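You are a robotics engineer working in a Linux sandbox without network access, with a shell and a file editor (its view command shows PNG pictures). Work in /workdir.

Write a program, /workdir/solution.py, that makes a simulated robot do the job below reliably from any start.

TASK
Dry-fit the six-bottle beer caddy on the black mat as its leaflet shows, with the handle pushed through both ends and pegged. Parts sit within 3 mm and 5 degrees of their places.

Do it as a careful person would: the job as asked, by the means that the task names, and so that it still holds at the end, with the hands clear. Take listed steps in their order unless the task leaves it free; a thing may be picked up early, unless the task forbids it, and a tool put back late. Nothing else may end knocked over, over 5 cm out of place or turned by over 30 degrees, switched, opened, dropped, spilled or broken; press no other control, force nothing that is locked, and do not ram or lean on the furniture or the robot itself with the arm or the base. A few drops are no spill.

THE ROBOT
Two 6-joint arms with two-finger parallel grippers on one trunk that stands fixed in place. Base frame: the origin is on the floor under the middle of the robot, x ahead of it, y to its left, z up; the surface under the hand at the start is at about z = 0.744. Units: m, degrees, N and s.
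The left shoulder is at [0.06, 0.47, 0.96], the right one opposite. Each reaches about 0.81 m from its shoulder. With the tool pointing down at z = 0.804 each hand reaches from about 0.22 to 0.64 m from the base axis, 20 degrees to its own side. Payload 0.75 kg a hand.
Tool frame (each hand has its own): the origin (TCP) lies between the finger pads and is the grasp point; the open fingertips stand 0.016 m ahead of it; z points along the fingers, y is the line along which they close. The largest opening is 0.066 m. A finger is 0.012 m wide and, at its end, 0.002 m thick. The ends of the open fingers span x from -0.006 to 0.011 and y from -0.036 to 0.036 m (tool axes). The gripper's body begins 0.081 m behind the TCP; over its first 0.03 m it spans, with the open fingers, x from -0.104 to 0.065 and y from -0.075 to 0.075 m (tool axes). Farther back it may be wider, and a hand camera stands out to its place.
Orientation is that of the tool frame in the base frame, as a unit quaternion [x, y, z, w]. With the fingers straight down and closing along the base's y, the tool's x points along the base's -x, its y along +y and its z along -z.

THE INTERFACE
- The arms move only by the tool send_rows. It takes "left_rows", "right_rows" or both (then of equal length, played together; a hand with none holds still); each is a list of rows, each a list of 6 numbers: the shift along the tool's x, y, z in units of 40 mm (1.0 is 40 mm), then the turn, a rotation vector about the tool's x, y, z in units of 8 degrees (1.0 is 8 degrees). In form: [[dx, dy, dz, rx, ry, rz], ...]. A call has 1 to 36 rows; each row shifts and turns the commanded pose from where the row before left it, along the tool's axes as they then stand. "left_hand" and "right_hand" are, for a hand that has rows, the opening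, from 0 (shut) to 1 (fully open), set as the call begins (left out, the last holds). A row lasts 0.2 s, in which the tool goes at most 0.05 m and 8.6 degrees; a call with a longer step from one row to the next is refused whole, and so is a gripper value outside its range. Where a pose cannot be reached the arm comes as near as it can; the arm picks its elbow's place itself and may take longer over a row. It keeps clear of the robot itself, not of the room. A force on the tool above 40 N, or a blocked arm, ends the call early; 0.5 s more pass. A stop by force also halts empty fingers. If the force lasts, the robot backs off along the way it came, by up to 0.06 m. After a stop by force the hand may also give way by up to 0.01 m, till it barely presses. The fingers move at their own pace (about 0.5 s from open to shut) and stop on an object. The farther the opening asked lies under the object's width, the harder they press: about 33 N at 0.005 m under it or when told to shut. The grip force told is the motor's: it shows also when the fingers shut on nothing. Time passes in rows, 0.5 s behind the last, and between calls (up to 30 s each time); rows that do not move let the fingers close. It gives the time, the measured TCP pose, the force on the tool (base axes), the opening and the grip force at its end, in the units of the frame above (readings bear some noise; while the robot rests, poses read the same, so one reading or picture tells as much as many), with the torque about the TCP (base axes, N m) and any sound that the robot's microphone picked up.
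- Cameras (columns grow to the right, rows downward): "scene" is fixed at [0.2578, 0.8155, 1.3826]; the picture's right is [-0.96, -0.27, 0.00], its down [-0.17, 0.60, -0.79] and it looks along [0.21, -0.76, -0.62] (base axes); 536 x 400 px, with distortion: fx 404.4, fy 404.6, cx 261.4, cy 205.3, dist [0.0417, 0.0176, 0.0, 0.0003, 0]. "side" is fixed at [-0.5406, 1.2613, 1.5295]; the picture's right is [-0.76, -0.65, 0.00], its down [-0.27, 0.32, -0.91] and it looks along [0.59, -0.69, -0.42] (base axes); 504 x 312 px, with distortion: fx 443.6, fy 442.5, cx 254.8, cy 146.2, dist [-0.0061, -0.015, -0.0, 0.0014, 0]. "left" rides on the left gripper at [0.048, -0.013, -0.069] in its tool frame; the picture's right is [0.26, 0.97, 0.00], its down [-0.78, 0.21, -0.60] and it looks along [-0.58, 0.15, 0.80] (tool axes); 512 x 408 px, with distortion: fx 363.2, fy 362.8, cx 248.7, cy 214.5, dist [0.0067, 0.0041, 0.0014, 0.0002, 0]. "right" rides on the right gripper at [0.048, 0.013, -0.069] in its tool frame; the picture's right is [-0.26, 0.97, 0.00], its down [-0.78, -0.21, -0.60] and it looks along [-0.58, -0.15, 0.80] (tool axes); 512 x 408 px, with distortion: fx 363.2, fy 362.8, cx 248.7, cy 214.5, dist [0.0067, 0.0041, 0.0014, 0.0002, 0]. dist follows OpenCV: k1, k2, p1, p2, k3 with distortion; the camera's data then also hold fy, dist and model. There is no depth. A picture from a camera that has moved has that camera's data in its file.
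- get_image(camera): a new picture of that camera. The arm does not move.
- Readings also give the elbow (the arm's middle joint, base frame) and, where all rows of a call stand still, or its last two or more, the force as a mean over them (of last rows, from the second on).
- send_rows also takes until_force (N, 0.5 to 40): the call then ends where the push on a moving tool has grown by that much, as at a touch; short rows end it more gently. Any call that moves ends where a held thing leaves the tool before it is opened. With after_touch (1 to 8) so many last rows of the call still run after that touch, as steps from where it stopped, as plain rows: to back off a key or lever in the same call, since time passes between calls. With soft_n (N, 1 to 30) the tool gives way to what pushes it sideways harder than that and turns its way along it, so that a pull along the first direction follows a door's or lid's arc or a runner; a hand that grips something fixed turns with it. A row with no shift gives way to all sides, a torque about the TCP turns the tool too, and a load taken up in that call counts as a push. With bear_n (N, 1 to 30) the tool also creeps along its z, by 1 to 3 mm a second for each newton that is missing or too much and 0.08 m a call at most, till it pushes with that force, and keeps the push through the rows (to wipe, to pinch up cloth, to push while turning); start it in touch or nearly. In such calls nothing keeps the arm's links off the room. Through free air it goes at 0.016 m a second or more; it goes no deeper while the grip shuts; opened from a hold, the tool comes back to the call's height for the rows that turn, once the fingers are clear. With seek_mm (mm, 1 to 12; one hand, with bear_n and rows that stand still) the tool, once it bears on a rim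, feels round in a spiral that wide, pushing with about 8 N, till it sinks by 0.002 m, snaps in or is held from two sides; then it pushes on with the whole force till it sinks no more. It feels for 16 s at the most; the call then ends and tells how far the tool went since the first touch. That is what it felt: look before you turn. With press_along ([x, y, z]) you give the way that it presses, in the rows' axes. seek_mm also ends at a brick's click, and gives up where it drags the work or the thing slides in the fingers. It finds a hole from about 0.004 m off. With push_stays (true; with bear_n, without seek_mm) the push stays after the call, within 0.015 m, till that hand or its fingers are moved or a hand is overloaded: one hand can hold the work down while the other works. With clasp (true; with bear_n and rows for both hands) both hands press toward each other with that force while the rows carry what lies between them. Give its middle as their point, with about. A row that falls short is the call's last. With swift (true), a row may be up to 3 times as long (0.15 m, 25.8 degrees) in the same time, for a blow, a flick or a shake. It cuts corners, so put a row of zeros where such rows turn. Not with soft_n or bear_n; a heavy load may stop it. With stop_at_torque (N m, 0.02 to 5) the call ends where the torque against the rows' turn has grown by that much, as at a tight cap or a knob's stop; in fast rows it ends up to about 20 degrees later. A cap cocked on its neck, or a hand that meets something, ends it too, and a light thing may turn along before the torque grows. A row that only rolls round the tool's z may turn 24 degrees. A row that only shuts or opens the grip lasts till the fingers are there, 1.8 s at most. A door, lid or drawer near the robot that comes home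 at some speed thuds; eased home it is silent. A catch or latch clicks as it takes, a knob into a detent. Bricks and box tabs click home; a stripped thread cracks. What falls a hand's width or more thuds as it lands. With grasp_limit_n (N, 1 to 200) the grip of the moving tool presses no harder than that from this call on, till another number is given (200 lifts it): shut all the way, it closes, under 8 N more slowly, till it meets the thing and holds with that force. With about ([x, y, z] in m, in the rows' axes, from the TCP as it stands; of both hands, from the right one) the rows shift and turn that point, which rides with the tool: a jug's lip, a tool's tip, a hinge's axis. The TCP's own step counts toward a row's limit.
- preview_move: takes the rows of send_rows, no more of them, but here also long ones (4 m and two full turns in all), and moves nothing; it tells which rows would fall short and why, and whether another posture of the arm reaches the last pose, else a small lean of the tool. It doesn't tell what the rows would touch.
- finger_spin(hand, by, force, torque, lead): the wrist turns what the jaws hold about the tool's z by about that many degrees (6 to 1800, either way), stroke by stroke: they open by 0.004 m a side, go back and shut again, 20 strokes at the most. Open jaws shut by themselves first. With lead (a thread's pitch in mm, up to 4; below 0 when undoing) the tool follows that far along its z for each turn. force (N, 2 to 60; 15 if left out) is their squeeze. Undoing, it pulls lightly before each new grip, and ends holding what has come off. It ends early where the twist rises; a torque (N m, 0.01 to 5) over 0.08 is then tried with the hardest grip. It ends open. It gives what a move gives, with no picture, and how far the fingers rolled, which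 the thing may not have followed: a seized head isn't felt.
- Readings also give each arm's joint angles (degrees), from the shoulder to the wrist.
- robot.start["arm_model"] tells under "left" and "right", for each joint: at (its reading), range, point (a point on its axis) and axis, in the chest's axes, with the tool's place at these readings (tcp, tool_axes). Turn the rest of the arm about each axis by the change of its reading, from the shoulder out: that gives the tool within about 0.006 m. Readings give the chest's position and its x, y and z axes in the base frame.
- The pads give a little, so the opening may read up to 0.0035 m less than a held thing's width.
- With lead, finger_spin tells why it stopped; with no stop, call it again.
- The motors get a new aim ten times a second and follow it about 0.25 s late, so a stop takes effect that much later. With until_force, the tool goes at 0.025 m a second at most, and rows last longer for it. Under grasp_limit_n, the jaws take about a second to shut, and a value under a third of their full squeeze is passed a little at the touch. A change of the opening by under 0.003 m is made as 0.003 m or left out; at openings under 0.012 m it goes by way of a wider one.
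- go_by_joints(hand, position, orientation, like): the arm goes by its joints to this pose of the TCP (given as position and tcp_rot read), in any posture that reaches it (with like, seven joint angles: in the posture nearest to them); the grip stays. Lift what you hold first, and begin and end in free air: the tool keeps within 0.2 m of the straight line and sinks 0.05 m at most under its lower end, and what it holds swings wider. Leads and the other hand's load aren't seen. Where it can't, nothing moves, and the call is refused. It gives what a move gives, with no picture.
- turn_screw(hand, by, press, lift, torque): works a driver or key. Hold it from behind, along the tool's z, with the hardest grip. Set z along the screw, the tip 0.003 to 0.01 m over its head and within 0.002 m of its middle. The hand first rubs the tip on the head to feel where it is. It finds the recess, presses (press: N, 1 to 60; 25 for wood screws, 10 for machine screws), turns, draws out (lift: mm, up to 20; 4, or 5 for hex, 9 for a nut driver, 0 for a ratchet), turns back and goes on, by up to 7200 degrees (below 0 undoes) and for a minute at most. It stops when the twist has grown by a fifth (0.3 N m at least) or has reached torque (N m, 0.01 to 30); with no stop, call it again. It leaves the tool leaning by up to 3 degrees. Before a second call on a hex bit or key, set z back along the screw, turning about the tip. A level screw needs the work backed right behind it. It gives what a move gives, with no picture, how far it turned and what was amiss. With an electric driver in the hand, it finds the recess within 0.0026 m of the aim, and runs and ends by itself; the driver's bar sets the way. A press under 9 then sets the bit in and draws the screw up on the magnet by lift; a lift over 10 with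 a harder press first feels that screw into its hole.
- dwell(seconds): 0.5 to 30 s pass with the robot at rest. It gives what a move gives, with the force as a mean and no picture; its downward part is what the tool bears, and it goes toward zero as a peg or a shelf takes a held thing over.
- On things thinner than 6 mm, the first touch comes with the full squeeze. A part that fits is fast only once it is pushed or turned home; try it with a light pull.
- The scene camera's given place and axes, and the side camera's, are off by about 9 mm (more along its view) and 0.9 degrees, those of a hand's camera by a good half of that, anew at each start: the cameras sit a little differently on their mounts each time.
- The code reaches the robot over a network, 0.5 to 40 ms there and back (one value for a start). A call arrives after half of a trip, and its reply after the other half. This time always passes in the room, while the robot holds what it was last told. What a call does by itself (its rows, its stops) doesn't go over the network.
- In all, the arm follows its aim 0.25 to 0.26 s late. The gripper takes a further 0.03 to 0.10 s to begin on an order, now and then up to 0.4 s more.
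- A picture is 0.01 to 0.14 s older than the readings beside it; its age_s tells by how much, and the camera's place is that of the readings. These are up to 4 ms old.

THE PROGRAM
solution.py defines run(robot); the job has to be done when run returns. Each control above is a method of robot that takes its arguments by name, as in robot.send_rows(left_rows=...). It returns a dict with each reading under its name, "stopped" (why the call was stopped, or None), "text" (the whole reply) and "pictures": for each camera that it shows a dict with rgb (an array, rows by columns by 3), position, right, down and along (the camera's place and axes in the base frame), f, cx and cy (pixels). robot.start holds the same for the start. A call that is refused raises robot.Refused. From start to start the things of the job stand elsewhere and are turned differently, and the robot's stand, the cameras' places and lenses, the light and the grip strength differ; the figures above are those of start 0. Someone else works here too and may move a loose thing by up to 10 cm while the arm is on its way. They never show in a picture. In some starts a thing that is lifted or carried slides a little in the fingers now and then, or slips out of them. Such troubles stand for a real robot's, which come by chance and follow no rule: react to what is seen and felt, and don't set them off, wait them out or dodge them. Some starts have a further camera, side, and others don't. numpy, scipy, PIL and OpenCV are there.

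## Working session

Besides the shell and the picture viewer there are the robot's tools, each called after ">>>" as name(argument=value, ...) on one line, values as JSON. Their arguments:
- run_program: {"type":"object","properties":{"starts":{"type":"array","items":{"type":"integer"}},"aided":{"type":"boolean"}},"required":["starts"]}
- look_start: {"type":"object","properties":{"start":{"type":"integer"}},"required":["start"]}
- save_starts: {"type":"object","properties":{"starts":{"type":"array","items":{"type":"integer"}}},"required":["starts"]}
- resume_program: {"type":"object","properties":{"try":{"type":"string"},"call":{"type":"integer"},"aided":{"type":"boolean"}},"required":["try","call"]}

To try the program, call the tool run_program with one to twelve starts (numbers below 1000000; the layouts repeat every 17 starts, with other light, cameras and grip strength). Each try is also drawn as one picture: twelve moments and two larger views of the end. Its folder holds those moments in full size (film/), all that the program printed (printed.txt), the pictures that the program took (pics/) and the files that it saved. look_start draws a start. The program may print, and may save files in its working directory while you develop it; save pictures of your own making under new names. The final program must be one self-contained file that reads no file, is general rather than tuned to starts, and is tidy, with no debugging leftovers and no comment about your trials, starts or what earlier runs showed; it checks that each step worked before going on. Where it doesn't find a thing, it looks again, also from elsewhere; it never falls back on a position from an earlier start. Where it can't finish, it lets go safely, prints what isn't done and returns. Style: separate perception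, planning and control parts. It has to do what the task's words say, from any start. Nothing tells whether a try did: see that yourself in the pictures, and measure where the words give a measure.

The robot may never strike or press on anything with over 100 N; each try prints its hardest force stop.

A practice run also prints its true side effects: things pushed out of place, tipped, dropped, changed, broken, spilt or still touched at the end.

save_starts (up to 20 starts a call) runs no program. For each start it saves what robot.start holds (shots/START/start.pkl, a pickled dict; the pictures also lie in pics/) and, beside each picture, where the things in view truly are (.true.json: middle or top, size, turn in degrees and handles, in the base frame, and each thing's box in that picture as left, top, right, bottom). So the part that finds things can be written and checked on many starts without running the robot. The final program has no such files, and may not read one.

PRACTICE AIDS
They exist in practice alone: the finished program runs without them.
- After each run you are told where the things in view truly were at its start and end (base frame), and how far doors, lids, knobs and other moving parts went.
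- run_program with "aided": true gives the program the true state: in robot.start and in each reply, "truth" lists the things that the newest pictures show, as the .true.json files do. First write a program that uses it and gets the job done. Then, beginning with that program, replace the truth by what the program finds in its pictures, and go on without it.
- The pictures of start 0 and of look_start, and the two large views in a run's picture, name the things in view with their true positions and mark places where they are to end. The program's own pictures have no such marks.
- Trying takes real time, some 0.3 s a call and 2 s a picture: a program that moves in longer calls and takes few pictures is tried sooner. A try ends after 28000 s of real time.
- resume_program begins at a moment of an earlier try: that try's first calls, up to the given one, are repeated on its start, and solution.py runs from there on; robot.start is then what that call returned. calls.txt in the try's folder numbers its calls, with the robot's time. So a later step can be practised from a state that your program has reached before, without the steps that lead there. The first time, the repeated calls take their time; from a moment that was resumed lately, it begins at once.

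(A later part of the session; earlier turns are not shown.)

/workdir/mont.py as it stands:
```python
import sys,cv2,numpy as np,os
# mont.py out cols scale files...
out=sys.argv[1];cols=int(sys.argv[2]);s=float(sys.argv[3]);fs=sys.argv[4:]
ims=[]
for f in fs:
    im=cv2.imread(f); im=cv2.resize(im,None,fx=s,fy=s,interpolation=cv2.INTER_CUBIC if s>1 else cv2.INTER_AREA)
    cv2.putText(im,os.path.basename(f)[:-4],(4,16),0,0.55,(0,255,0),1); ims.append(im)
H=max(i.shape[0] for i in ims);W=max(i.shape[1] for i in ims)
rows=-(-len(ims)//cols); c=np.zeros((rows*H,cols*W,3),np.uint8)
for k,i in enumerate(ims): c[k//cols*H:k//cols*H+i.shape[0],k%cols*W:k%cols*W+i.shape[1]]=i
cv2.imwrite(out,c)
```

```bash
cd /workdir && ls runs/047_start171/ov | awk -F_ '$1>=400 && $1<=490' | tr '\n' ' '; python3 mont.py v/a.png 3 0.9 runs/047_start171/ov/040[1-3]* runs/047_start171/ov/0410* runs/047_start171/ov/0418* runs/047_start171/ov/0420* runs/047_start171/ov/0412*; cat src/l_crew.py
```

```text
0401_left.jpg 0403_left.jpg 0410_regain.jpg 0410_right.jpg 0412_left.jpg 0412_regain.jpg 0413_scene.jpg 0414_side.jpg 0416_right.jpg 0418_right.jpg 0420_regain.jpg 0420_right.jpg 0421_regain.jpg 0421_right.jpg 0423_left.jpg 0425_left.jpg 0428_right.jpg 0430_left.jpg 0433_right.jpg 0436_right.jpg 0438_left.jpg 0441_left.jpg 0443_right.jpg 0445_left.jpg 0447_left.jpg 0449_regain.jpg 0449_right.jpg 0451_left.jpg 0453_left.jpg 0460_right.jpg 0462_right.jpg 0470_left.jpg 0472_left.jpg 0474_left.jpg 0476_left.jpg 0479_left.jpg 0483_regain.jpg 0483_right.jpg 0486_regain.jpg 0486_right.jpg 0487_scene.jpg 0488_side.jpg 0490_right.jpg 

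# ---------------------------------------------------------------- control: both arms and the cameras

class Crew:
    """Takes pictures and moves the arms, keeping each out of the other's way."""

    RESTS = np.array([20, -22, 108, 0, 80, 20]) * DEG

    def __init__(self, robot, world):
        self.robot, self.world = robot, world
        self.drives = {hand: Drive(robot, world, hand) for hand in world.hands.values()}

    def look(self, name, recent=None):
        sighting = Sighting(self.world, name, Picture(self.robot.get_image(camera=name)["pictures"][name]))
        sighting.absorb()
        if name in HANDS:
            sighting.review(recent)
        return sighting

    def space(self, hand, opening=None, others=None):
        part = self.world.held(hand)
        return Space(self.world, hand, opening, part and (part, part.value), others=others)

    def sweep(self, hand, tools, opening=None):
        """The room that an arm and its load take in some tool poses."""
        part = self.world.held(hand)
        return ([Space.arm_of(hand, q, opening) for q in hand.linkage.joints(tools)]
                + ([part.shape.boxes.at(tool @ part.value).grown(8 * MM) for tool in tools] if part else []))

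    def rest(self, hand):
        if norm(hand.q - self.RESTS) > 0.1:
            space = self.space(hand)
            self.drives[hand].travel(space, space.route(hand.q, self.RESTS))

    def go(self, hand, q, opening=None, further=()):
        """Brings an arm to joint angles. The other, if it is idle, first makes room for that and for further tool poses."""
        other = self.world.other(hand)
        room = self.sweep(hand, np.array([hand.linkage.tool(q), *further]), opening)
        if not self.world.held(other) and Space.arm_of(other).clearance(Boxes.join(room), 0.02) < 0.01:
            self.rest(other)
        space = self.space(hand, opening and max(opening, hand.opening))
        try:
            corners = space.route(hand.q, q, patience=150)
        except NoWay:
            if not self.world.held(other):
                self.rest(other)
            space = self.space(hand, opening and max(opening, hand.opening))
            corners = space.route(hand.q, q)
        self.drives[hand].travel(space, corners, opening)

    def watching_opening(self, watcher):
        return watcher.opening if self.world.held(watcher) else FULL_OPEN

    def post(self, watcher, question, others=(), used=()):
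        """The posture from which an arm answers a question best, clear of further boxes."""
        opening, watcher.opening = watcher.opening, self.watching_opening(watcher)
        try:
            space = self.space(watcher, others=[Space.arm_of(self.world.other(watcher)), *others])
            return Lookout(self.world, watcher, used).best(space, question)[0]
        finally:
            watcher.opening = opening

    def stand(self, watcher, q):
        if norm(watcher.q - q) > DEG or watcher.opening < self.watching_opening(watcher) - 5 * MM:
            self.go(watcher, q, None if self.world.held(watcher) else FULL_OPEN)

    def ask(self, watcher, question):
        self.stand(watcher, self.post(watcher, question))
        self.look(watcher.name, question.frame)

    def inspect(self, part, used=()):
        """Looks closely, with an idle hand, at where a part is thought to be."""
        at = part.pose @ frame(place=part.shape.middle)
        for watcher in sorted(self.world.idle(), key=lambda hand: norm(hand.linkage.shoulder - at[:3, 3])):
            with suppress(NoWay):
                with doubting(self.world, part):
                    q = self.post(watcher, Question(self.world, part, (part.parent, at, spread(1, np.inf))), used=used)
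                self.stand(watcher, q)
                return self.look(watcher.name, part)
        raise NoWay(f"the {part.kind.name} cannot be looked at")


class Search:
    """Makes sure that the loose parts are where they are thought to be, and finds those that are not."""

    def __init__(self, crew, sightings=()):
        self.crew, self.world, self.sightings = crew, crew.world, list(sightings)

    def check(self, part):
        used = []
        while not part.lost and abs(part.sureness) < 1 and len(used) < 3:
            part.trust = np.maximum(part.trust, 0)
            self.sightings.append(self.crew.inspect(part, used))
            used.append(self.world.cameras[self.sightings[-1].name].pose[:3, 3])
        if part.trust[0] < 1 or part.sureness < 0:
            self.world.lose(part)
        else:
            part.trust = np.maximum(part.trust, 1)

    def sweep(self, unseen):
        views = [(*Lookout(self.world, hand).widest(self.crew.space(hand, FULL_OPEN), unseen), hand) for hand in self.world.idle()]
        _, q, hand = max(views, key=lambda view: view[0])
        self.crew.stand(hand, q)
        return self.crew.look(hand.name)

    def confirm(self, part, pose, trust):
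        """Supposes that a lost part is at a pose, and tells whether close looks bear that out."""
        part.reset(pose, spread(1.5, 3 if part.kind is PEG else 1))
        part.lost, part.trust[:] = False, (trust, 0)
        try:
            self.check(part)
        except NoWay:
            self.world.lose(part)
        if self.world.overlap(part) > 5 * MM + self.world.slack(part):
            self.world.lose(part)
        return not part.lost

    def hunt(self, part):
        """Follows the best guess until two cameras from different sides bear it out. Tells whether the part is found."""
        if all(sighting.name in HANDS for sighting in self.sightings):
            self.sightings += [self.crew.look(name) for name in self.world.cameras if name not in HANDS]
        near, small = part.pose[:3, 3], part.kind is PEG
        unseen, struck, refuted, used, best = Unseen(self.world, near), 0, [], [], (0, 0, None)
        for _ in range(14):
            for sighting in self.sightings[struck:]:
                unseen.strike(sighting)
                sighting.picture.shed()
            struck = len(self.sightings)
            pose, score, witnesses, deniers = Finder(self.world, self.sightings, refuted, None if small else near).guess(part)
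            sights = unit(np.reshape(witnesses, (-1, 3)) - pose[:3, 3])
            if norm(pose[:3, 3] - part.pose[:3, 3]) > 0.03:
                used = []
            if deniers < 2 and np.min(sights @ sights.T, initial=1) < np.cos(15 * DEG):
                if self.confirm(part, pose, small):
                    return True
            elif deniers < 2 and score > 20 and len(used) < 3:
                best = max(best, (len(witnesses), score, pose), key=lambda guess: guess[:2])
                part.reset(pose, spread(3, 3))
                with suppress(NoWay):
                    self.sightings.append(self.crew.inspect(part, used + witnesses))
                    used.append(self.world.cameras[self.sightings[-1].name].pose[:3, 3])
                    continue
            refuted += [pose[:3, 3]] if score > 20 else []
            self.sightings.append(self.sweep(unseen))
        return best[0] > 0 and self.confirm(part, best[2], small)

    def seek(self, part):
        """A part that has slipped has most likely fallen back to where it rested."""
        last, rest, part.rest = part.pose, part.rest, None
        if rest is None or not self.confirm(part, self.world.bench.pose @ rest, 0):
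            part.reset(last, spread(3, 3))
            if not self.hunt(part):
                part.reset(last, spread(3, 3))
        part.sought = part.lost

    def run(self, parts):
        self.world.searching = True
        try:
            for part in parts:
                self.check(part)
            for part in sorted(parts, key=lambda each: -each.shape.radius):
                if part.lost:
                    self.seek(part)
        finally:
            self.world.searching = False
```

View /workdir/v/a.png

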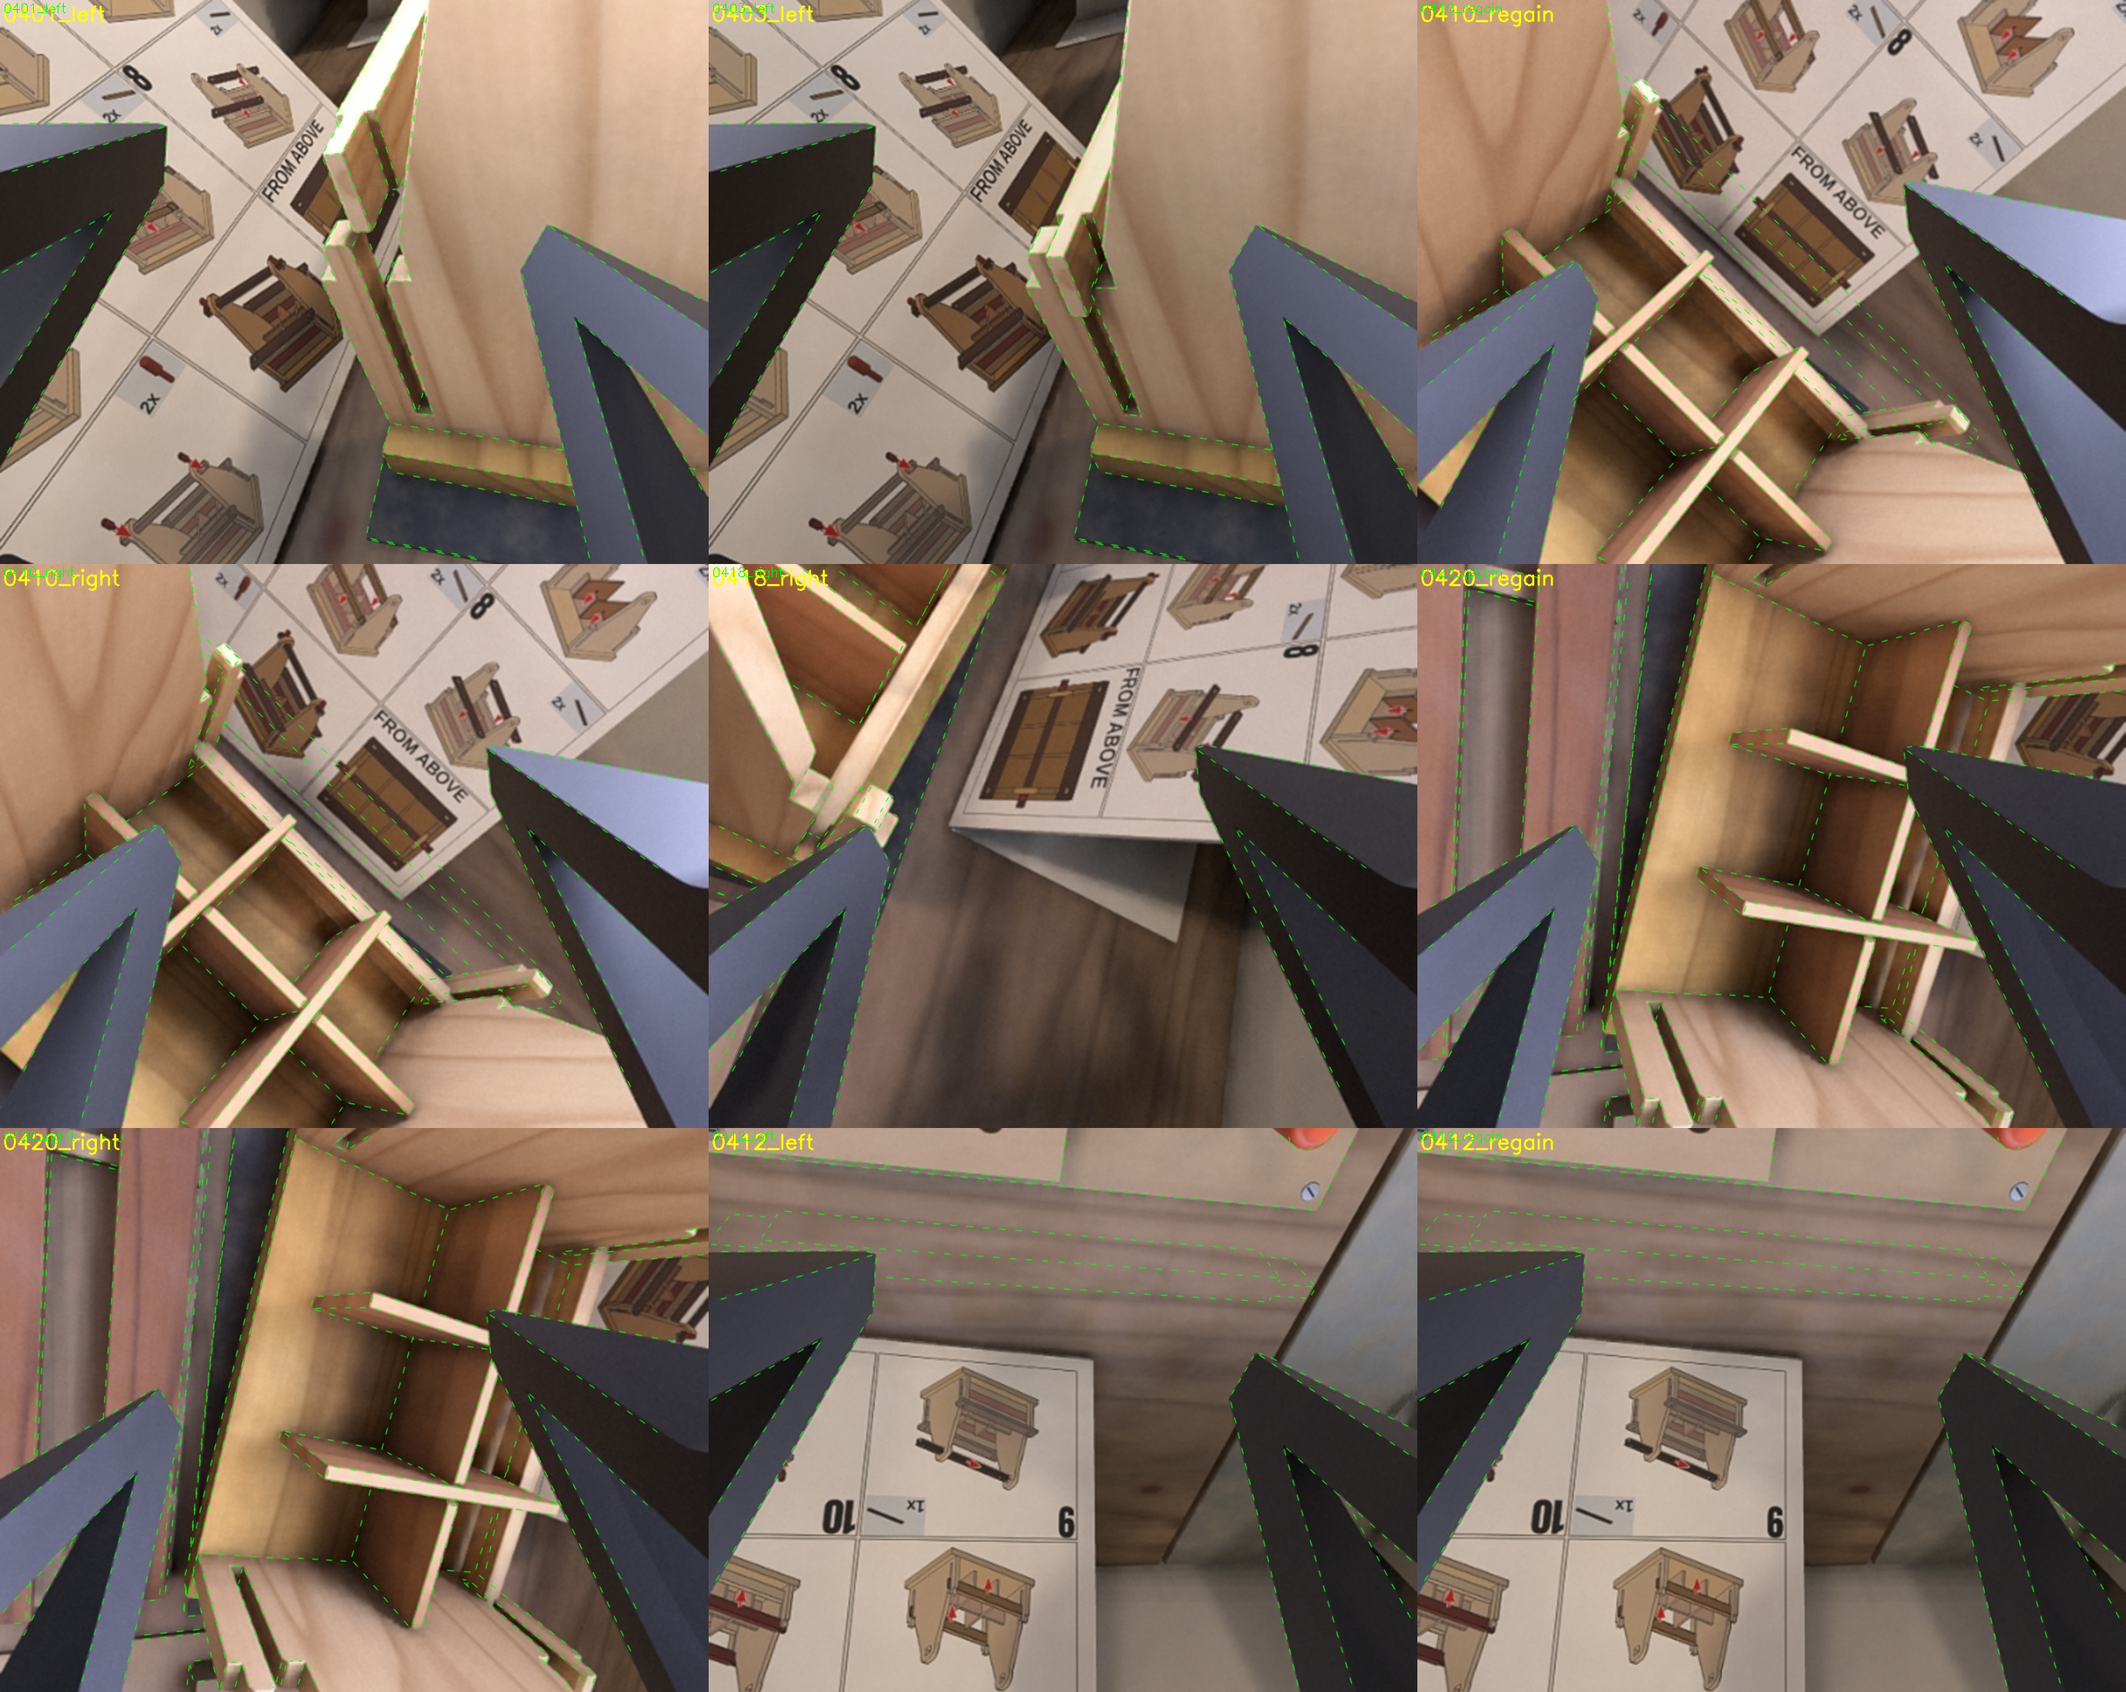

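```bash
cd /workdir && cat src/h_fit.py
```

```text
# ---------------------------------------------------------------- planning: how each part goes in

def offset(point, place, turn=(0, 0, 0)):
    """A turn (degrees) about a point of a part, and then a shift (both mm)."""
    return moved(about(np.array(point) * MM, rot(np.array(turn) * DEG)), np.array(place) * MM)


def misfit(world, part, place, point=(0, 0, 0)):
    """The step from a place to a part, taken at a point of the part, and the twin of the part that is nearest."""
    errors = inv(world.floor.pose @ place) @ part.pose @ part.kind.twins
    nearest = np.argmin(norm(rotvec(errors)))
    return np.r_[apply(errors[nearest], point) - point, rotvec(errors[nearest])], part.kind.twins[nearest]


class Stage:
    """One stroke of a fitting: the part's poses, as offsets from its seat, on the way into one support."""

    def __init__(self, mate, tolerance, path, slack, way=-EZ, play=4):
        """tolerance: of the first pose, or None where the joint guides; slack, play: how far (mm) the stroke may end short, aside."""
        self.mate, self.tolerance, self.path, self.way = mate, tolerance, path, way
        self.slack, self.play = slack * MM, play * MM


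class Fitting:
    """One manner of putting a part into its place."""

    begun = False  # it begins with the part in a joint
    halfway = False  # it ends before the part is in its place
    leeway = np.inf  # how far the first support may stand from its own place
    care = 0.6  # how much a steady arm matters
    ahead = 20 * MM  # how far the hand may aim ahead of the part
    squeeze = FULL_SQUEEZE

    def __init__(self, world, place, mates, entry, stages, cost=0.0, shun=np.zeros_like):
        """mates: (support, point of the joint in the seated part's axes); stages: a function of the wiggle (mm);
        shun: the cost of holding the part, as a function of where (mm) along it."""
        self.world, self.place, self.entry, self.stages, self.cost, self.shun = world, place, entry, stages, cost, shun
        self.mates = [(support, np.array(point) * MM) for support, point in mates]

    def sockets(self):
        """Where the joints are as the supports stand, in the axes of the place."""
        return np.array([local(self.world.floor.pose @ self.place, apply(support.pose @ inv(support.place) @ self.place, point))
                         for support, point in self.mates])

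    def charge(self, grips):
        return self.cost + self.shun(grips[..., 0, 3] / MM)

    def span(self):
        return norm(np.diff(self.sockets(), axis=0)[0])

    def seat(self, mate=0):
        """The part's pose when it sits in its supports as these stand."""
        points, sockets = np.array([point for _, point in self.mates]), self.sockets()
        turn = rot(np.cross(unit(points[-1] - points[0]), unit(sockets[-1] - sockets[0])))
        return self.world.floor.pose @ self.place @ frame(turn, sockets[mate] - turn @ points[mate])

    def outline(self):
        """The part's poses from the entry on, without the wiggles."""
        poses = [self.entry]
        for pose in (pose for stage in self.stages(0) for pose in (stage.path[0], stage.path[-1])):
            count = int(norm(gap(poses[-1], pose) / spread(35, 15)) + 0.9)
            poses += [blend(poses[-1], pose, (k + 1) / count) for k in range(count)]
        return self.seat() @ np.array([*poses[:-1], pose])

    def way_to(self, pose):
        """The outline from the entry to a pose that lies about on it, and how far off that is (1 is just tolerable)."""
        outline = self.outline()
        distances = [norm(gap(each, pose) / spread(30, 25)) for each in outline]
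        return np.array([*outline[:max(np.argmin(distances), 1)], pose]), min(distances)


def panel_fittings(world, place):
    tip = (0, 0, -16)

    def stages(wiggle):
        lean = (2.5, 0, 0)
        strokes = [(0, 0, 21), (0, 0, 14.5), (0, wiggle, 13.5), (0, -wiggle, 12.5), (0, 0, 9)]
        path = [offset(tip, stroke, lean) for stroke in strokes]
        return [Stage(0, spread((1, 0.35, 2), (1, 1, 0.3)), path, 4),
                Stage(0, None, [path[-1], offset(tip, (0, 0, 6)), offset(tip, (0, 0, -2))], 4)]

    return [Fitting(world, place, [(world.floor, tip)], offset(tip, (0, 0, 45)), stages)]


def long_divider_fittings(world, place):
    """It passes between the end panels askew, and may lean toward the robot until it stands in the groove."""
    foot = (0, 0, 0)

    def fitting(lean, skew_):
        def pose(across, up, turn=0):
            dip = 105 * abs(np.sin(turn * DEG)) * np.sin(lean * DEG)
            return offset(foot, (0, across, up + dip), (lean, 0, 0)) @ frame(rz(turn * DEG))

        def stages(wiggle):
            path = [pose(0, 12, skew_ / 5), pose(0, 11), pose(0, 4.5), pose(wiggle, 3.5), pose(-wiggle, 2.5), pose(0, 0)]
            return [Stage(0, spread((0.6, 0.5, 2), (2, 0.4, 0.4)), path, 5)]

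        return Fitting(world, place, [(world.floor, foot)], pose(0, 25, skew_), stages, lean / 10)

    return [fitting(lean, skew_) for lean in (0, 8, 14, 19, 24) for skew_ in (42, -42)]


def rosette(radius, count):
    """Points (mm) whose joining lines criss-cross a disc near its middle, each with the share of the way."""
    angles = np.arange(count + 1) * 157 * DEG
    return np.c_[radius * np.cos(angles), radius * np.sin(angles), np.linspace(0, 1, count + 1)]


def short_divider_fittings(world, place):
    """The notches pass each other until both bottoms meet. There it takes hold of the long divider and sets it upright.
    A push would only wedge it, so it is lowered gently; if it binds, it slides home as the fingers open."""
    crossing = (0, 0, 35)

    def stages(wiggle):
        first = [(0, 0, 75), (0, 0, 69), (wiggle / 2, 0, 68), (-wiggle / 2, 0, 67), (0, 0, 66), (0, 0, 62)]
        second = [(0, 0, 39), *[(x, y, 35 - 5 * share) for x, y, share in rosette(0.9 * wiggle, 15)], (0, 0, 29), (0, 0, 25)]
        first, second = ([offset(crossing, stroke) for stroke in strokes] for strokes in (first, second))
        return [Stage(0, spread((0.8, 0.8, 2), 0.7), first, 4), Stage(0, spread((0.7, 0.7, 2), 0.8), second, 5),
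                Stage(1, None, [second[-1], second[-1], offset(crossing, (0, 0, -1))], 30)]

    mates = [(world.fitted(LONG)[0], crossing), (world.floor, crossing)]
    made = Fitting(world, place, mates, offset(crossing, (0, 0, 100)), stages)
    made.ahead = 10 * MM
    return [made]


def panel_mates(world, place, end, height):
    """The joints with both end panels, the one at the given end first."""
    panels = sorted(world.fitted(PANEL), key=lambda panel: -end * panel.place[0, 3])
    return [(panel, (side * MORTISE, 0, height - place[2, 3] / MM)) for panel, side in zip(panels, (end, -end))]


def away_from(end):
    return lambda x: 0.5 * (end * x > 10)


def spanning(end, height, along, first, second):
    """The offset of a part between the panels whose two ends are each so much (mm) aside and above the height."""
    (aside, above), (yaw, pitch) = np.add(first, second) / 2, end * np.subtract(first, second) / (2 * MORTISE) / DEG
    return offset((0, 0, 0), (end * along, aside, height + above), (0, -pitch, yaw))


def slat_fittings(world, place):
    """One tenon is lowered beside its post and laid against it, and the shoulder leans that panel outward as far as the other
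    end needs room to do the same. The posts lead the tenons into the slots. Where the hand cannot follow, the slat slides down;
    where it is held by a tenon, that end stays so high that the fingers remain above the post."""
    lift, outward = 118 - place[2, 3] / MM, np.array([np.sign(place[1, 3]), 1])

    def fitting(end, drop, last=-23):
        def stages(wiggle):
            spare = made.span() / MM - 2 * MORTISE
            ahead, back, beside, against = 0.5 + wiggle - spare, -1 - spare, -2.5, 1 + wiggle
            clear = min(-5, ahead)
            strokes = [(clear, (beside, 5), (beside, 14)), (clear, (beside, -8), (beside, 7)), (clear, (against, -9), (beside, 7)),
                       (ahead, (against, -9), (beside, 6)), (ahead, (against, -9), (beside, -7)),
                       (ahead, (against, -9), (against, -8)), (back - 2.5, (against, -11), (against, -10)),
                       (back - 2.5, (against, -22), (against, last + 3)), (back, (wiggle / 2, -27), (wiggle / 2, last - wiggle))]
            path = [spanning(end, lift, along, outward * first, outward * second) for along, first, second in strokes]
            seated = shift(x=-end * spare / 2 * MM, z=(drop - 1) * MM)
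            lowering = [Stage(0, None, [path[-1], seated], 4)] if drop < lift - 26 else []
            return [Stage(0, spread((0.8, 1, 2), (1, 0.5, 0.35)), path, 7.5), *lowering]

        entry = spanning(end, lift, 0, (0, 25), (0, 30))
        made = Fitting(world, place, panel_mates(world, place, end, 100), entry, stages, drop / 15 + 0.6 * (last + 23), away_from(end))
        return made

    ways = [(drop,) for drop in range(0, int(lift) - 30, 22)] + [(lift - 26, last) for last in (-23, -19, -17, -15)]
    return [fitting(end, *way) for end in (1, -1) for way in ways]


def rail_fittings(world, place):
    def fitting(end):
        def stages(wiggle):
            first = [(0, 4, 17), (0, -1.5, 12), (wiggle, -2.5, 11), (-wiggle, -3.5, 10), (0, -5, 8), (0, -8, 5)]
            second = [(0, -8, 5), (0, -9, -1.5), (wiggle, -9, -2.5), (-wiggle, -9, -3.5), (0, -9, -5), (0, -9, -9)]
            first, second = ([spanning(end, 15, along, (0, a), (0, b)) for along, a, b in strokes] for strokes in (first, second))
            tolerance = spread((0.35, 0.8, 2), (1, 0.5, 0.25))
            return [Stage(0, tolerance, first, 5), Stage(1, tolerance, second, 5.5), Stage(1, None, [second[-1], shift(z=-MM)], 3.5)]

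        entry = spanning(end, 15, 0, (0, 25), (0, 35))
        return Fitting(world, place, panel_mates(world, place, end, 105), entry, stages, shun=away_from(end))

    return [fitting(end) for end in (1, -1)]


class Threading(Fitting):
    """The handle on its way through both panels, with one end ahead. Its poses are told by where (mm) that tip has reached."""

    SEATED, BALANCED = 147.3, 147.3 - MORTISE
    care = 1.2

    def __init__(self, world, place, end, reached, stages, shun):
        first, second = panel_mates(world, place, -end, 216.1)
        self.end, self.reached = end, reached
        super().__init__(world, place, [first, (world.floor, (0, 0, 0)), second], self.pose(reached), stages, shun=shun)

    def pose(self, reached, across=0, up=0):
        """Once it is well through the first hole, the tip moves aside by a swing about that."""
        end, along = self.end, self.end * (reached - self.SEATED)
        if reached < 0:
            return offset((0, 0, 0), (along, across, up + 0.75))
        return offset((-end * MORTISE - along, 0, 0), (along, 0, 0.75), end * np.array([0, -up, across]) / (reached + MORTISE) / DEG)

    def through(self, mate, face, wiggle):
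        """The tip feels for the hole in a panel's face, which leans away from it as far as it can, and goes through."""
        depth = np.clip(11 - self.end * (self.sockets()[mate] - self.mates[mate][1])[0] / MM, 6, 13)
        feeling = [self.pose(face + depth * share, across, up) for across, up, share in rosette(wiggle, 22)]
        path = [self.pose(face - 6), *feeling, self.pose(face + depth)]
        return [Stage(mate, spread((2.5, 0.35, 0.35), 0.6), path, depth - 3, self.end * EX), *self.onward(mate, (face + 6, face + 17), 6)]

    def onward(self, mate, stops, slack):
        return [Stage(mate, None, [self.pose(a), self.pose(b)], slack, self.end * EX, 9) for a, b in zip(stops, stops[1:])]


class FirstHole(Threading):
    """The handle is pushed through one panel until it balances there."""

    halfway = True

    def __init__(self, world, place, end):
        def stages(wiggle):
            return [*self.through(0, -118, wiggle), *self.onward(0, (-99, -70, -20), 9), *self.onward(0, (-20, self.BALANCED), 5)]

        super().__init__(world, place, end, -150, stages, lambda x: np.abs(x) / 100)


class SecondHole(Threading):
    """Held lightly near its tip, so that it does not bind, the handle is led through the other panel and set in the middle."""

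    begun, squeeze = True, 3

    def __init__(self, world, place, along):
        def stages(wiggle):
            centring = Stage(1, spread((0.8, 3, 3), 3), [self.pose(self.SEATED)] * 2, 2.5, end * EX, 6)
            return [*self.through(2, 106, wiggle), *self.onward(2, (125, 142), 6), centring] if self.reached < 122 else [centring]

        end = -1 if along > 0 else 1
        super().__init__(world, place, end, self.SEATED - abs(along), stages, lambda x: np.abs(end * x - 78) / 12)

    def charge(self, grips):
        """The hand's own camera should face the tip."""
        return super().charge(grips) + 0.5 * (1 + self.end * grips[..., 0, 0])


def threaded(world):
    """Whether the handle is well on its way through the panels."""
    return np.all(np.abs(misfit(world, *world.parts(HANDLE), *HANDLE.places)[0]) < spread((160, 25, 25), 15))


def handle_fittings(world, place):
    if threaded(world):
        return [SecondHole(world, place, misfit(world, *world.parts(HANDLE), place)[0][0] / MM)]
    return [FirstHole(world, place, end) for end in (1, -1)]


def peg_fittings(world, place):
    """The peg is tilted, so that the rim of its pin dips into the bore as it is drawn across the handle. Set upright, it
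    draws the handle to where its head clears the panel."""
    tip, panel = (0, 0, -26), min(world.fitted(PANEL), key=lambda each: norm(each.place[:3, 3] - place[:3, 3]))
    outward = np.sign(place[0, 3])

    def fitting(side, drop):
        def stages(wiggle):
            strokes = [(0, wiggle, 30, 15), (0, wiggle, 24.5, 15), (0, -1, 23.5, 15), (wiggle - 1, -1.5, 23, 15),
                       (1 - wiggle, -1.5, 22.5, 15), (0, -1, 22, 12), (0, 0, 21, 5), (0, 0, 18, 0)]
            path = [offset(tip, (along, side * across, up), (side * tilt, 0, 0)) for along, across, up, tilt in strokes]
            beside = [offset(tip, (outward, 0, up)) for up in (17, 10)]
            return [Stage(0, spread((0.3, 0.5, 1), (2, 1.5, 30)), path, 5), Stage(1, None, [path[-1], *beside], 3),
                    Stage(2, None, [beside[-1], shift(z=drop * MM)], 4)]

        mates = [(support, tip) for support in (world.fitted(HANDLE)[0], panel, world.floor)]
        made = Fitting(world, place, mates, offset(tip, (0, 0, 55), (side * 15, 0, 0)), stages, drop / 10)
        made.leeway, made.care = 4.5 * MM, 1.5
        return made

    return [fitting(side, drop) for side in (1, -1) for drop in (1, 6, 10)]


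# The leaflet's steps after the floor: a kind, its fittings, and which of its places are filled, the far ones first.
STEPS = [(PANEL, panel_fittings, (0, 1)), (LONG, long_divider_fittings, (0,)), (SHORT, short_divider_fittings, (0, 1)),
         (PALE, slat_fittings, (0, 1)), (RED, slat_fittings, (0, 1)), (PALE, slat_fittings, (2, 3)),
         (RAIL, rail_fittings, (0, 1)), (HANDLE, handle_fittings, (0,)), (PEG, peg_fittings, (0, 1))]
```

```bash
cd /workdir && cat > dev/t_wedge.py <<'E'
import sys,re,glob
for run in sorted(glob.glob('runs/0[34]*')):
    try: L=open(run+'/printed.txt').read().split('\n')
    except: continue
    import os
    f=[x for x in glob.glob(run+'/*.txt')+glob.glob(run+'/*.log')]
    for fn in f:
        L=open(fn).read().split('\n')
        if not any('stroke -> True' in l for l in L): continue
        fit=None
        for i,l in enumerate(L):
            if ' fit ' in l and 'fitting' in l: fit=l
            if 'stroke -> True' in l and fit and 'slat' in fit and 'grip ->' in L[i+1]:
                w=[L[j].split(' w ')[-1] for j in (i+1,i+2) if 'grip ->' in L[j]]
                if 'fitting 0.0' in fit and len(w)==1: continue
                nxt=[x for x in L[i:i+14] if 'fit ->' in x or 'TROUBLE' in x][:1]
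                print(run[5:],re.sub(r'.*fitting ','',fit)[:52],L[i-1].split('off')[-1][:36],w,(nxt[0].split('floor')[-1][:42] if nxt else ''))
E
python3 dev/t_wedge.py | tail -75
```

```text
040_start136 6.9 right c[-117.    0.  -14.] tilt 66 head 86 q[15.  [ 1.  -0.2  0.2 -0.4 -1.  -0.1] ['14.0'] ', array([ 0.8, -1.3,  0.1,  0.1,  0.1, -4
040_start136 1.5 left c[ 0. -0.  6.] tilt 23 head -95 q[ 43.  57.  [-0.6  0.9  1.4 -0.1 -0.2  0.1] ['40.0'] ', array([ 0.8, -1. ,  0.1,  0.1,  0.1, -4
040_start136 6.3 right c[-118.    0.  -13.] tilt 65 head 86 q[15.  [ 1.2 -0.2 -5.8 -0.2 -2.8 -0.1] ['14.0'] ', array([ 0.7, -1. ,  0.1,  0.1,  0.1, -4
040_start136 4.6 right c[115.   0.  13.] tilt 66 head 86 q[16. 58  [-0.2 -0.8  0.1  0.3 -0.7  0.1] ['14.0'] ', array([ 1.1, -1.3,  0.1,  0.1,  0.1, -4
040_start136 1.0 left c[17.  0.  6.] tilt 21 head -95 q[ 41.  50.  [-0.7  2.3  3.1 -0.1 -0.5  0.4] ['40.0'] ', array([ 0.5, -1.3,  0.1,  0.1,  0.1, -4
040_start137 8.1 right c[-118.   -0.   12.] tilt 65 head 86 q[  1  [ 0.6 -0.  -1.5  0.1 -2.1  0. ] ['13.9'] ', array([ 0.3, -1.4,  0.8,  0.2, -0.1, -4
040_start137 1.5 left c[-1.  0.  7.] tilt 23 head -94 q[ 43.  57.  [ 0.4  1.5  2.9  0.2 -0.3  0.2] ['40.0'] ', array([ 0.7, -0.9,  0.8,  0.2, -0.1, -3
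040_start137 6.3 right c[-117.    0.   12.] tilt 65 head 86 q[  1  [-0.6 -0.6  0.7  0.  -0.1 -0.1] ['13.9'] ', array([ 1.3, -0.6,  0.7,  0.2, -0.1, -4
040_start137 4.6 right c[-116.   -0.  -12.] tilt 65 head 86 q[15.  [-1.3 -0.3  1.9  0.3 -0.   0.1] ['13.9'] ', array([ 1.2, -0.4,  0.7,  0.3, -0.1, -3
040_start137 1.0 left c[17. -0.  6.] tilt 22 head -94 q[ 41.  51.  [-0.3  2.9  3.4  0.4 -0.   0.5] ['40.0'] ', array([ 0.8, -0.7,  0.7,  0.3, -0.1, -4
040_start145 8.1 right c[-118.    0.  -12.] tilt 65 head 85 q[15.  [-0.3  0.2  0.9  0.4 -0.5 -0. ] ['12.0'] ', array([ 0. , -0.9,  1.2,  0.2, -0.1, -3
040_start145 1.5 left c[-0. -0.  6.] tilt 23 head -95 q[ 43.  59.  [-1.9  0.9  0.3 -0.3  0.2  0.4] ['39.9'] ', array([ 0.4, -1.4,  1.1,  0.2, -0.1, -3
040_start145 5.1 right c[118.   0.  13.] tilt 74 head 85 q[  14.   [ 0.5  0.2 -0.2 -0.4 -0.   0.1] ['20.0'] ', array([ 0.5, -0.9,  1.1,  0.2, -0.1, -3
040_start145 4.6 right c[-117.   -0.  -13.] tilt 65 head 85 q[15.  [-1.2 -0.1 -2.1 -0.5 -0.9 -0. ] ['13.9'] ', array([ 0.3, -1. ,  1.1,  0.2, -0.1, -3
040_start150 8.1 left c[-118.    0.   12.] tilt 65 head -87 q[ 6.  [ 1.2 -0.  -1.  -0.2  1.2 -0.3] ['14.1'] ', array([ 0. , -4.6,  0.9,  0.2, -0.1,  1
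040_start150 1.5 left c[0. 0. 1.] tilt 8 head -84 q[ 41.  46.  66  [-1.4 -0.  -0.4  0.   0.7  1.1] ['39.9'] ', array([ 0.2, -5. ,  0.9,  0.2, -0.1,  1
040_start150 6.3 left c[-116.   -0.   13.] tilt 65 head -87 q[ 6.  [-0.7 -0.2 -4.2 -0.3  2.4  0.2] ['14.1'] ', array([ 0. , -4.7,  0.9,  0.2, -0.1,  1
040_start150 3.4 left c[-117.    0.  -14.] tilt 81 head -87 q[     [-1.4  0.2 -2.7 -0.1  1.4 -0. ] ['10.6', '7.2'] ', array([-0.2, -4.5,  0.8,  0.2, -0.1,  2
040_start150 1.0 left c[-0.  1.  0.] tilt 90 head -13 q[  58.   4  [-2.1  2.3  1.6  0.2 -0.2  0.4] ['34.2'] ', array([ 0.1, -4.8,  0.8,  0.3, -0.1,  1
040_start151 6.9 right c[-117.   -0.  -14.] tilt 66 head 86 q[16.  [ 0.3 -0.1  1.5 -0.1 -0.7  0.1] ['13.9'] ', array([ 0.9, -0.9,  1.1,  0.2, -0. , -3
040_start151 1.5 left c[0. 0. 7.] tilt 22 head -93 q[ 43.  56.  4  [-0.4  1.4  2.7 -0.   0.1  0.4] ['40.0'] ', array([ 0.1, -1.2,  1.1,  0.3,  0. , -3
040_start151 5.1 right c[-118.   -0.   13.] tilt 66 head 86 q[  1  [-0.3 -0.2 -1.2  0.3 -0.5 -0. ] ['9.9', '6.1'] ', array([ 0.8, -1.1,  1.1,  0.3,  0. , -3
040_start151 4.6 right c[-118.    0.  -12.] tilt 58 head 86 q[17.  [ 0.8  1.2  1.9  0.3 -0.6  0.1] ['13.9'] ', array([ 0.5, -1. ,  1. ,  0.3,  0. , -3
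041_start136 6.9 right c[-117.    0.  -14.] tilt 66 head 86 q[15.  [ 1.  -0.8 -0.7 -0.4 -1.2  0. ] ['14.0'] ', array([ 0.6, -1.3,  0.7,  0.3, -0. , -3
041_start136 1.5 left c[-1.  0.  7.] tilt 22 head -94 q[ 43.  57.  [-0.3  1.2  0.1  0.5  0.1  0.1] ['40.0'] ', array([ 0.7, -1.5,  0.7,  0.3, -0. , -3
041_start136 6.3 right c[-119.    0.  -14.] tilt 64 head 86 q[15.  [-0.8 -0.3 -2.5 -0.2 -1.3  0. ] ['14.0'] ', array([ 1. , -1.1,  0.6,  0.3, -0. , -3
041_start136 3.4 right c[117.  -0. -13.] tilt 65 head 86 q[  16.   [ 1.5  1.2 -2.5 -0.1 -2.  -0.3] ['14.0'] ', array([ 1. , -1.4,  0.7,  0.3, -0. , -3
041_start136 1.0 left c[17.  0.  5.] tilt 22 head -94 q[ 41.  50.  [ 1.   2.   1.   0.1 -0.2  0.1] ['40.0'] ', array([ 0.9, -1.4,  0.7,  0.3, -0. , -4
041_start141 8.1 right c[-118.   -0.   12.] tilt 65 head 87 q[ 15  [-0.1 -0.4 -0.1 -0.2 -0.6 -0.1] ['10.7', '6.7'] ', array([ 0.1, -0.9,  0.6,  0.2, -0. , -3
041_start141 1.5 left c[ 1. -0.  7.] tilt 22 head -93 q[ 43.  58.  [ 1.7  1.3 -1.5  0.6 -0.1  0. ] ['40.0'] ', array([ 0.2, -0.9,  0.5,  0.2,  0. , -3
041_start141 6.3 right c[-119.    0.   13.] tilt 65 head 87 q[ 15  [ 0.2 -0.4  0.6  0.1 -0.3  0.1] ['14.1'] ', array([ 0.3, -0.6,  0.6,  0.2,  0. , -3
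041_start141 4.6 right c[-118.   -0.  -12.] tilt 65 head 87 q[15.  [-0.6 -1.4  3.8 -0.1 -0.4  0. ] ['13.7'] ', array([ 0.8, -0.5,  0.7,  0.3,  0.1, -3
041_start156 8.1 right c[-117.    0.  -13.] tilt 65 head 87 q[16.  [ 0.6 -0.2 -4.1 -0.3 -2.3 -0.1] ['14.0'] ', array([ 0.6, -0.4,  0.4,  0.2,  0. , -3
041_start156 1.5 left c[-0.  0.  6.] tilt 23 head -91 q[ 42.  54.  [-1.8  0.1 -1.5 -0.3  0.6  0.2] ['40.0'] ', array([ 0.8, -1.4,  0.2,  0. ,  0.1, -2
041_start156 6.3 right c[-117.   -0.   13.] tilt 65 head 87 q[ 17  [ 0.3 -0.2 -2.7  0.2 -1.6 -0.1] ['14.0'] ', array([ 1.2, -1.1,  0.4,  0.2,  0.1, -3
041_start156 3.4 right c[-118.   -0.   14.] tilt 66 head 87 q[ 16  [-0.6  0.2 -5.  -0.1 -2.3 -0. ] ['9.6', '7.2'] ', array([ 1. , -1.3,  0.3,  0.2,  0.1, -3
041_start156 1.0 left c[17. -0.  6.] tilt 14 head -90 q[ 43.  52.  [-1.1  1.3  2.5  0.5 -0.1  0.5] ['40.0'] ', array([ 0.8, -1.5,  0.3,  0.3,  0.1, -3
041_start157 8.1 right c[-118.    0.  -13.] tilt 65 head 86 q[15.  [ 1.2 -0.  -1.2 -0.2 -0.6  0.1] ['19.8'] ', array([ 0.5, -1.7,  1. ,  0.3,  0.1, -3
041_start157 1.5 right c[-1.  0. -7.] tilt 23 head 86 q[ 43.  55.  [-1.   0.2  1.8  0.3  0.3  0. ] ['39.7'] ', array([-0.3, -2. ,  0.9,  0.3,  0.1, -3
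041_start157 6.3 right c[-117.   -0.   11.] tilt 65 head 86 q[  1  [-1.4 -1.8  0.4 -0.3 -0.1 -0.1] ['9.9', '5.5'] ', array([ 0.5, -0.9,  0.7,  0.3,  0.1, -3
041_start157 4.6 right c[-117.    0.  -12.] tilt 65 head 86 q[15.  [ 0.8  0.   0.  -0.  -0.4 -0.1] ['12.0', '8.0'] ', array([ 0.6, -1.4,  0.7,  0.3,  0.1, -3
041_start159 8.1 right c[-117.   -0.   11.] tilt 58 head 86 q[ 17  [-1.  -0.1 -6.5  0.1 -3.5 -0. ] ['13.7'] ', array([-0.2, -0.2,  0.5,  0.2,  0. , -3
041_start159 1.5 right c[-1.  0.  6.] tilt 22 head 86 q[ 44.  56.  [0.3 0.7 2.6 0.7 0.5 0.1] ['39.8'] ', array([-0.3, -0.9,  0.5,  0.3,  0.1, -3
041_start159 6.3 right c[-118.    0.   13.] tilt 65 head 86 q[  1  [-1.4  0.3 -1.1 -0.4 -0.5 -0.2] ['14.0'] ', array([-0.4, -3.2, -0.1, -0.1,  0.1, -4
041_start159 4.6 right c[-117.   -0.   12.] tilt 58 head 86 q[ 17  [-0.2 -0.2  2.6 -0.   0.1  0.1] ['13.7'] ', array([-0.2, -0.7,  0.1, -0. ,  0.1, -3
041_start159 1.0 left c[19. -0.  7.] tilt 21 head -93 q[ 41.  49.  [ 0.6  1.9  2.  -0.  -0.2  0.1] ['39.8'] ', array([-0.9, -0.7,  0.5,  0.1,  0. , -3
041_start161 8.1 right c[-118.    0.  -13.] tilt 65 head 86 q[15.  [ 0.7 -1.6 -2.3 -0.3 -1.1  0.2] ['11.0', '7.9'] ', array([-0.3, -1.5,  0.9,  0.3, -0. , -3
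041_start161 1.5 left c[-0. -0.  6.] tilt 23 head -94 q[ 43.  57.  [-0.   1.3  3.   0.6 -0.2  0.2] ['39.8'] ', array([ 0.2, -1.2,  0.8,  0.3, -0. , -3
041_start161 5.1 right c[-116.    0.  -13.] tilt 66 head 86 q[15.  [-1.2 -0.9  3.7 -0.   0.3 -0.1] ['10.8', '6.8'] ', array([-0. , -0.4,  0.8,  0.3, -0. , -3
041_start161 4.6 right c[118.   0.  13.] tilt 65 head 86 q[  15.   [-0.3 -0.9  0.7 -0.5 -1.2  0.3] ['13.9'] ', array([-0. , -1.3,  0.7,  0.3, -0. , -3
041_start161 1.0 left c[17. -0.  5.] tilt 22 head -94 q[ 41.  51.  [ 0.3  1.5  0.2  0.1 -0.1  0.2] ['39.8'] ', array([-0. , -1.1,  0.7,  0.3, -0. , -3
047_start159 8.1 right c[-117.   -0.  -13.] tilt 65 head 86 q[16.  [-0.5 -1.  -1.6  0.4 -0.5 -0.2] ['12.5'] ', array([ 0.4, -0.4,  0.6,  0.2, -0. , -3
047_start159 1.5 right c[ 0. -0.  7.] tilt 23 head 86 q[ 44.  55.  [-1.3  0.8  0.6  0.4  0.4 -0.2] ['39.8'] ', array([-0. , -0.6,  0.6,  0.3, -0. , -3
047_start159 5.1 right c[-117.    0.  -14.] tilt 66 head 86 q[16.  [ 0.7 -0.6  2.   0.2 -0.2 -0. ] ['12.1'] ', array([ 0.6, -0.5,  0.6,  0.3, -0. , -3
047_start159 4.6 right c[-118.    0.  -13.] tilt 65 head 86 q[15.  [-0.4 -0.5  1.2 -0.2 -0.8  0.1] ['13.7'] ', array([ 0.2, -0.4,  0.6,  0.3, -0. , -3
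047_start159 1.0 left c[18. -0.  6.] tilt 21 head -93 q[ 41.  50.  [-1.2  1.   2.3  0.5 -0.1  0.2] ['39.8'] ', array([-0.6, -0.8,  0.7,  0.3, -0. , -3
047_start171 6.9 right c[120.   0.  12.] tilt 58 head 86 q[16. 59  [ 0.9 -0.   3.6  0.6 -0.3  0.4] ['9.9', '6.8']  407   434   send TROUBLE the right arm wa
047_start171 6.9 right c[-117.   -0.   13.] tilt 81 head 83 q[  1  [ 0.4  0.5 -1.   0.3 -0.7 -0.2] ['13.9'] ', array([13.3, -1. ,  0.5,  0.2,  0. , -7
047_start172 6.9 right c[-117.   -0.   14.] tilt 80 head 86 q[  1  [-0.  -0.6 -2.7 -0.5 -2.1  0.1] ['13.9'] ', array([-0.2, -1.4, -0. ,  0.2, -0.2, -3
047_start172 1.5 left c[-0. -0.  6.] tilt 23 head -94 q[ 43.  56.  [-0.4  0.6  2.  -0.1  0.1  0.2] ['39.9'] ', array([-0.5, -1.5, -0.1,  0.1, -0.1, -3
047_start172 5.1 right c[-118.    0.   13.] tilt 65 head 86 q[  1  [-1.6 -1.   0.5  0.1 -0.7 -0. ] ['14.3'] ', array([-0.9, -1.5, -0.1,  0.1, -0.1, -3
047_start172 4.6 right c[-118.   -0.   11.] tilt 72 head 86 q[  1  [-1.2 -0.7 -0.1 -0.  -0.3 -0. ] ['10.5', '7.7'] ', array([-0.2, -1.4, -0.3,  0.1,  0. , -3
047_start174 8.1 right c[-118.    0.   13.] tilt 65 head 86 q[  1  [-0.5 -0.6  0.3  0.3 -0.3 -0.1] ['13.9'] ', array([ 0.2, -1.3,  0.3,  0.3,  0.1, -3
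047_start174 1.5 left c[-0. -0.  7.] tilt 23 head -94 q[ 43.  58.  [-2.4  1.5 -1.3  0.1  0.6  0.3] ['40.1'] ', array([ 0.2, -1.6,  0.3,  0.3,  0.1, -3
047_start174 6.3 right c[-118.    0.  -14.] tilt 65 head 86 q[15.  [ 1.7 -1.1 -1.6  0.2 -1.2 -0.2] ['14.2'] ', array([ 0.1, -0.7,  0.3,  0.3,  0.1, -3
047_start174 3.4 right c[-118.   -0.   13.] tilt 66 head 86 q[  1  [ 0.1 -0.4 -0.2  0.1 -0.8 -0.1] ['13.9'] ', array([ 0.4, -1.8,  0.3,  0.3,  0.1, -3
047_start175 8.1 right c[-118.    0.   12.] tilt 58 head 86 q[ 17  [ 0.4 -0.  -0.5 -0.3 -0.6  0. ] ['11.0', '7.7'] ', array([-0.2, -0.6,  1.3,  0.2,  0.1, -3
047_start175 1.5 left c[ 1. -0.  7.] tilt 22 head -94 q[ 42.  58.  [0.1 1.7 1.1 0.5 0.1 0.2] ['39.8'] ', array([-0.5, -0.6,  1.2,  0.3,  0.1, -3
047_start175 6.3 right c[-118.   -0.  -13.] tilt 65 head 86 q[15.  [ 1.1  0.1  0.9  0.1 -0.7 -0.2] ['13.9'] ', array([-0.1, -0.5,  1.1,  0.4,  0.1, -4
047_start175 4.6 right c[118.  -0.  13.] tilt 65 head 86 q[  16.   [-1.5 -1.1  1.3  0.1 -0.4  0.1] ['13.9'] ', array([-0.1,  0.1,  1. ,  0.4,  0.1, -4
047_start178 6.9 right c[-117.    0.   12.] tilt 73 head 86 q[  1  [ 1.  -0.4  0.8  0.1 -0.3  0. ] ['11.1', '7.8'] ', array([ 0.2, -0.8,  1.2,  0.3,  0. , -3
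047_start178 1.5 left c[ 1. -0.  7.] tilt 23 head -94 q[ 43.  57.  [-0.2  0.7  0.6 -0.2  0.3  0.1] ['39.9'] ', array([ 0.5, -1. ,  1.2,  0.3,  0. , -3
047_start178 6.3 right c[-117.   -0.   12.] tilt 65 head 86 q[  1  [ 1.1 -0.8 -0.2  0.1 -0.7  0. ] ['13.8'] ', array([ 0.2, -0.3,  1.2,  0.3, -0. , -3
047_start178 3.4 right c[-119.    0.   14.] tilt 66 head 86 q[  1  [-2.1 -1.7  4.8 -0.4  0.2  0. ] ['13.8'] ', array([ 0.5,  0.3,  1.2,  0.2,  0. , -3
047_start178 1.0 left c[17.  0.  7.] tilt 22 head -94 q[ 41.  50.  [ 1.8  1.6  0.5 -0.  -0.6  0.2] ['39.9'] ', array([ 0.2, -0.2,  1.1,  0.2, -0. , -3
```

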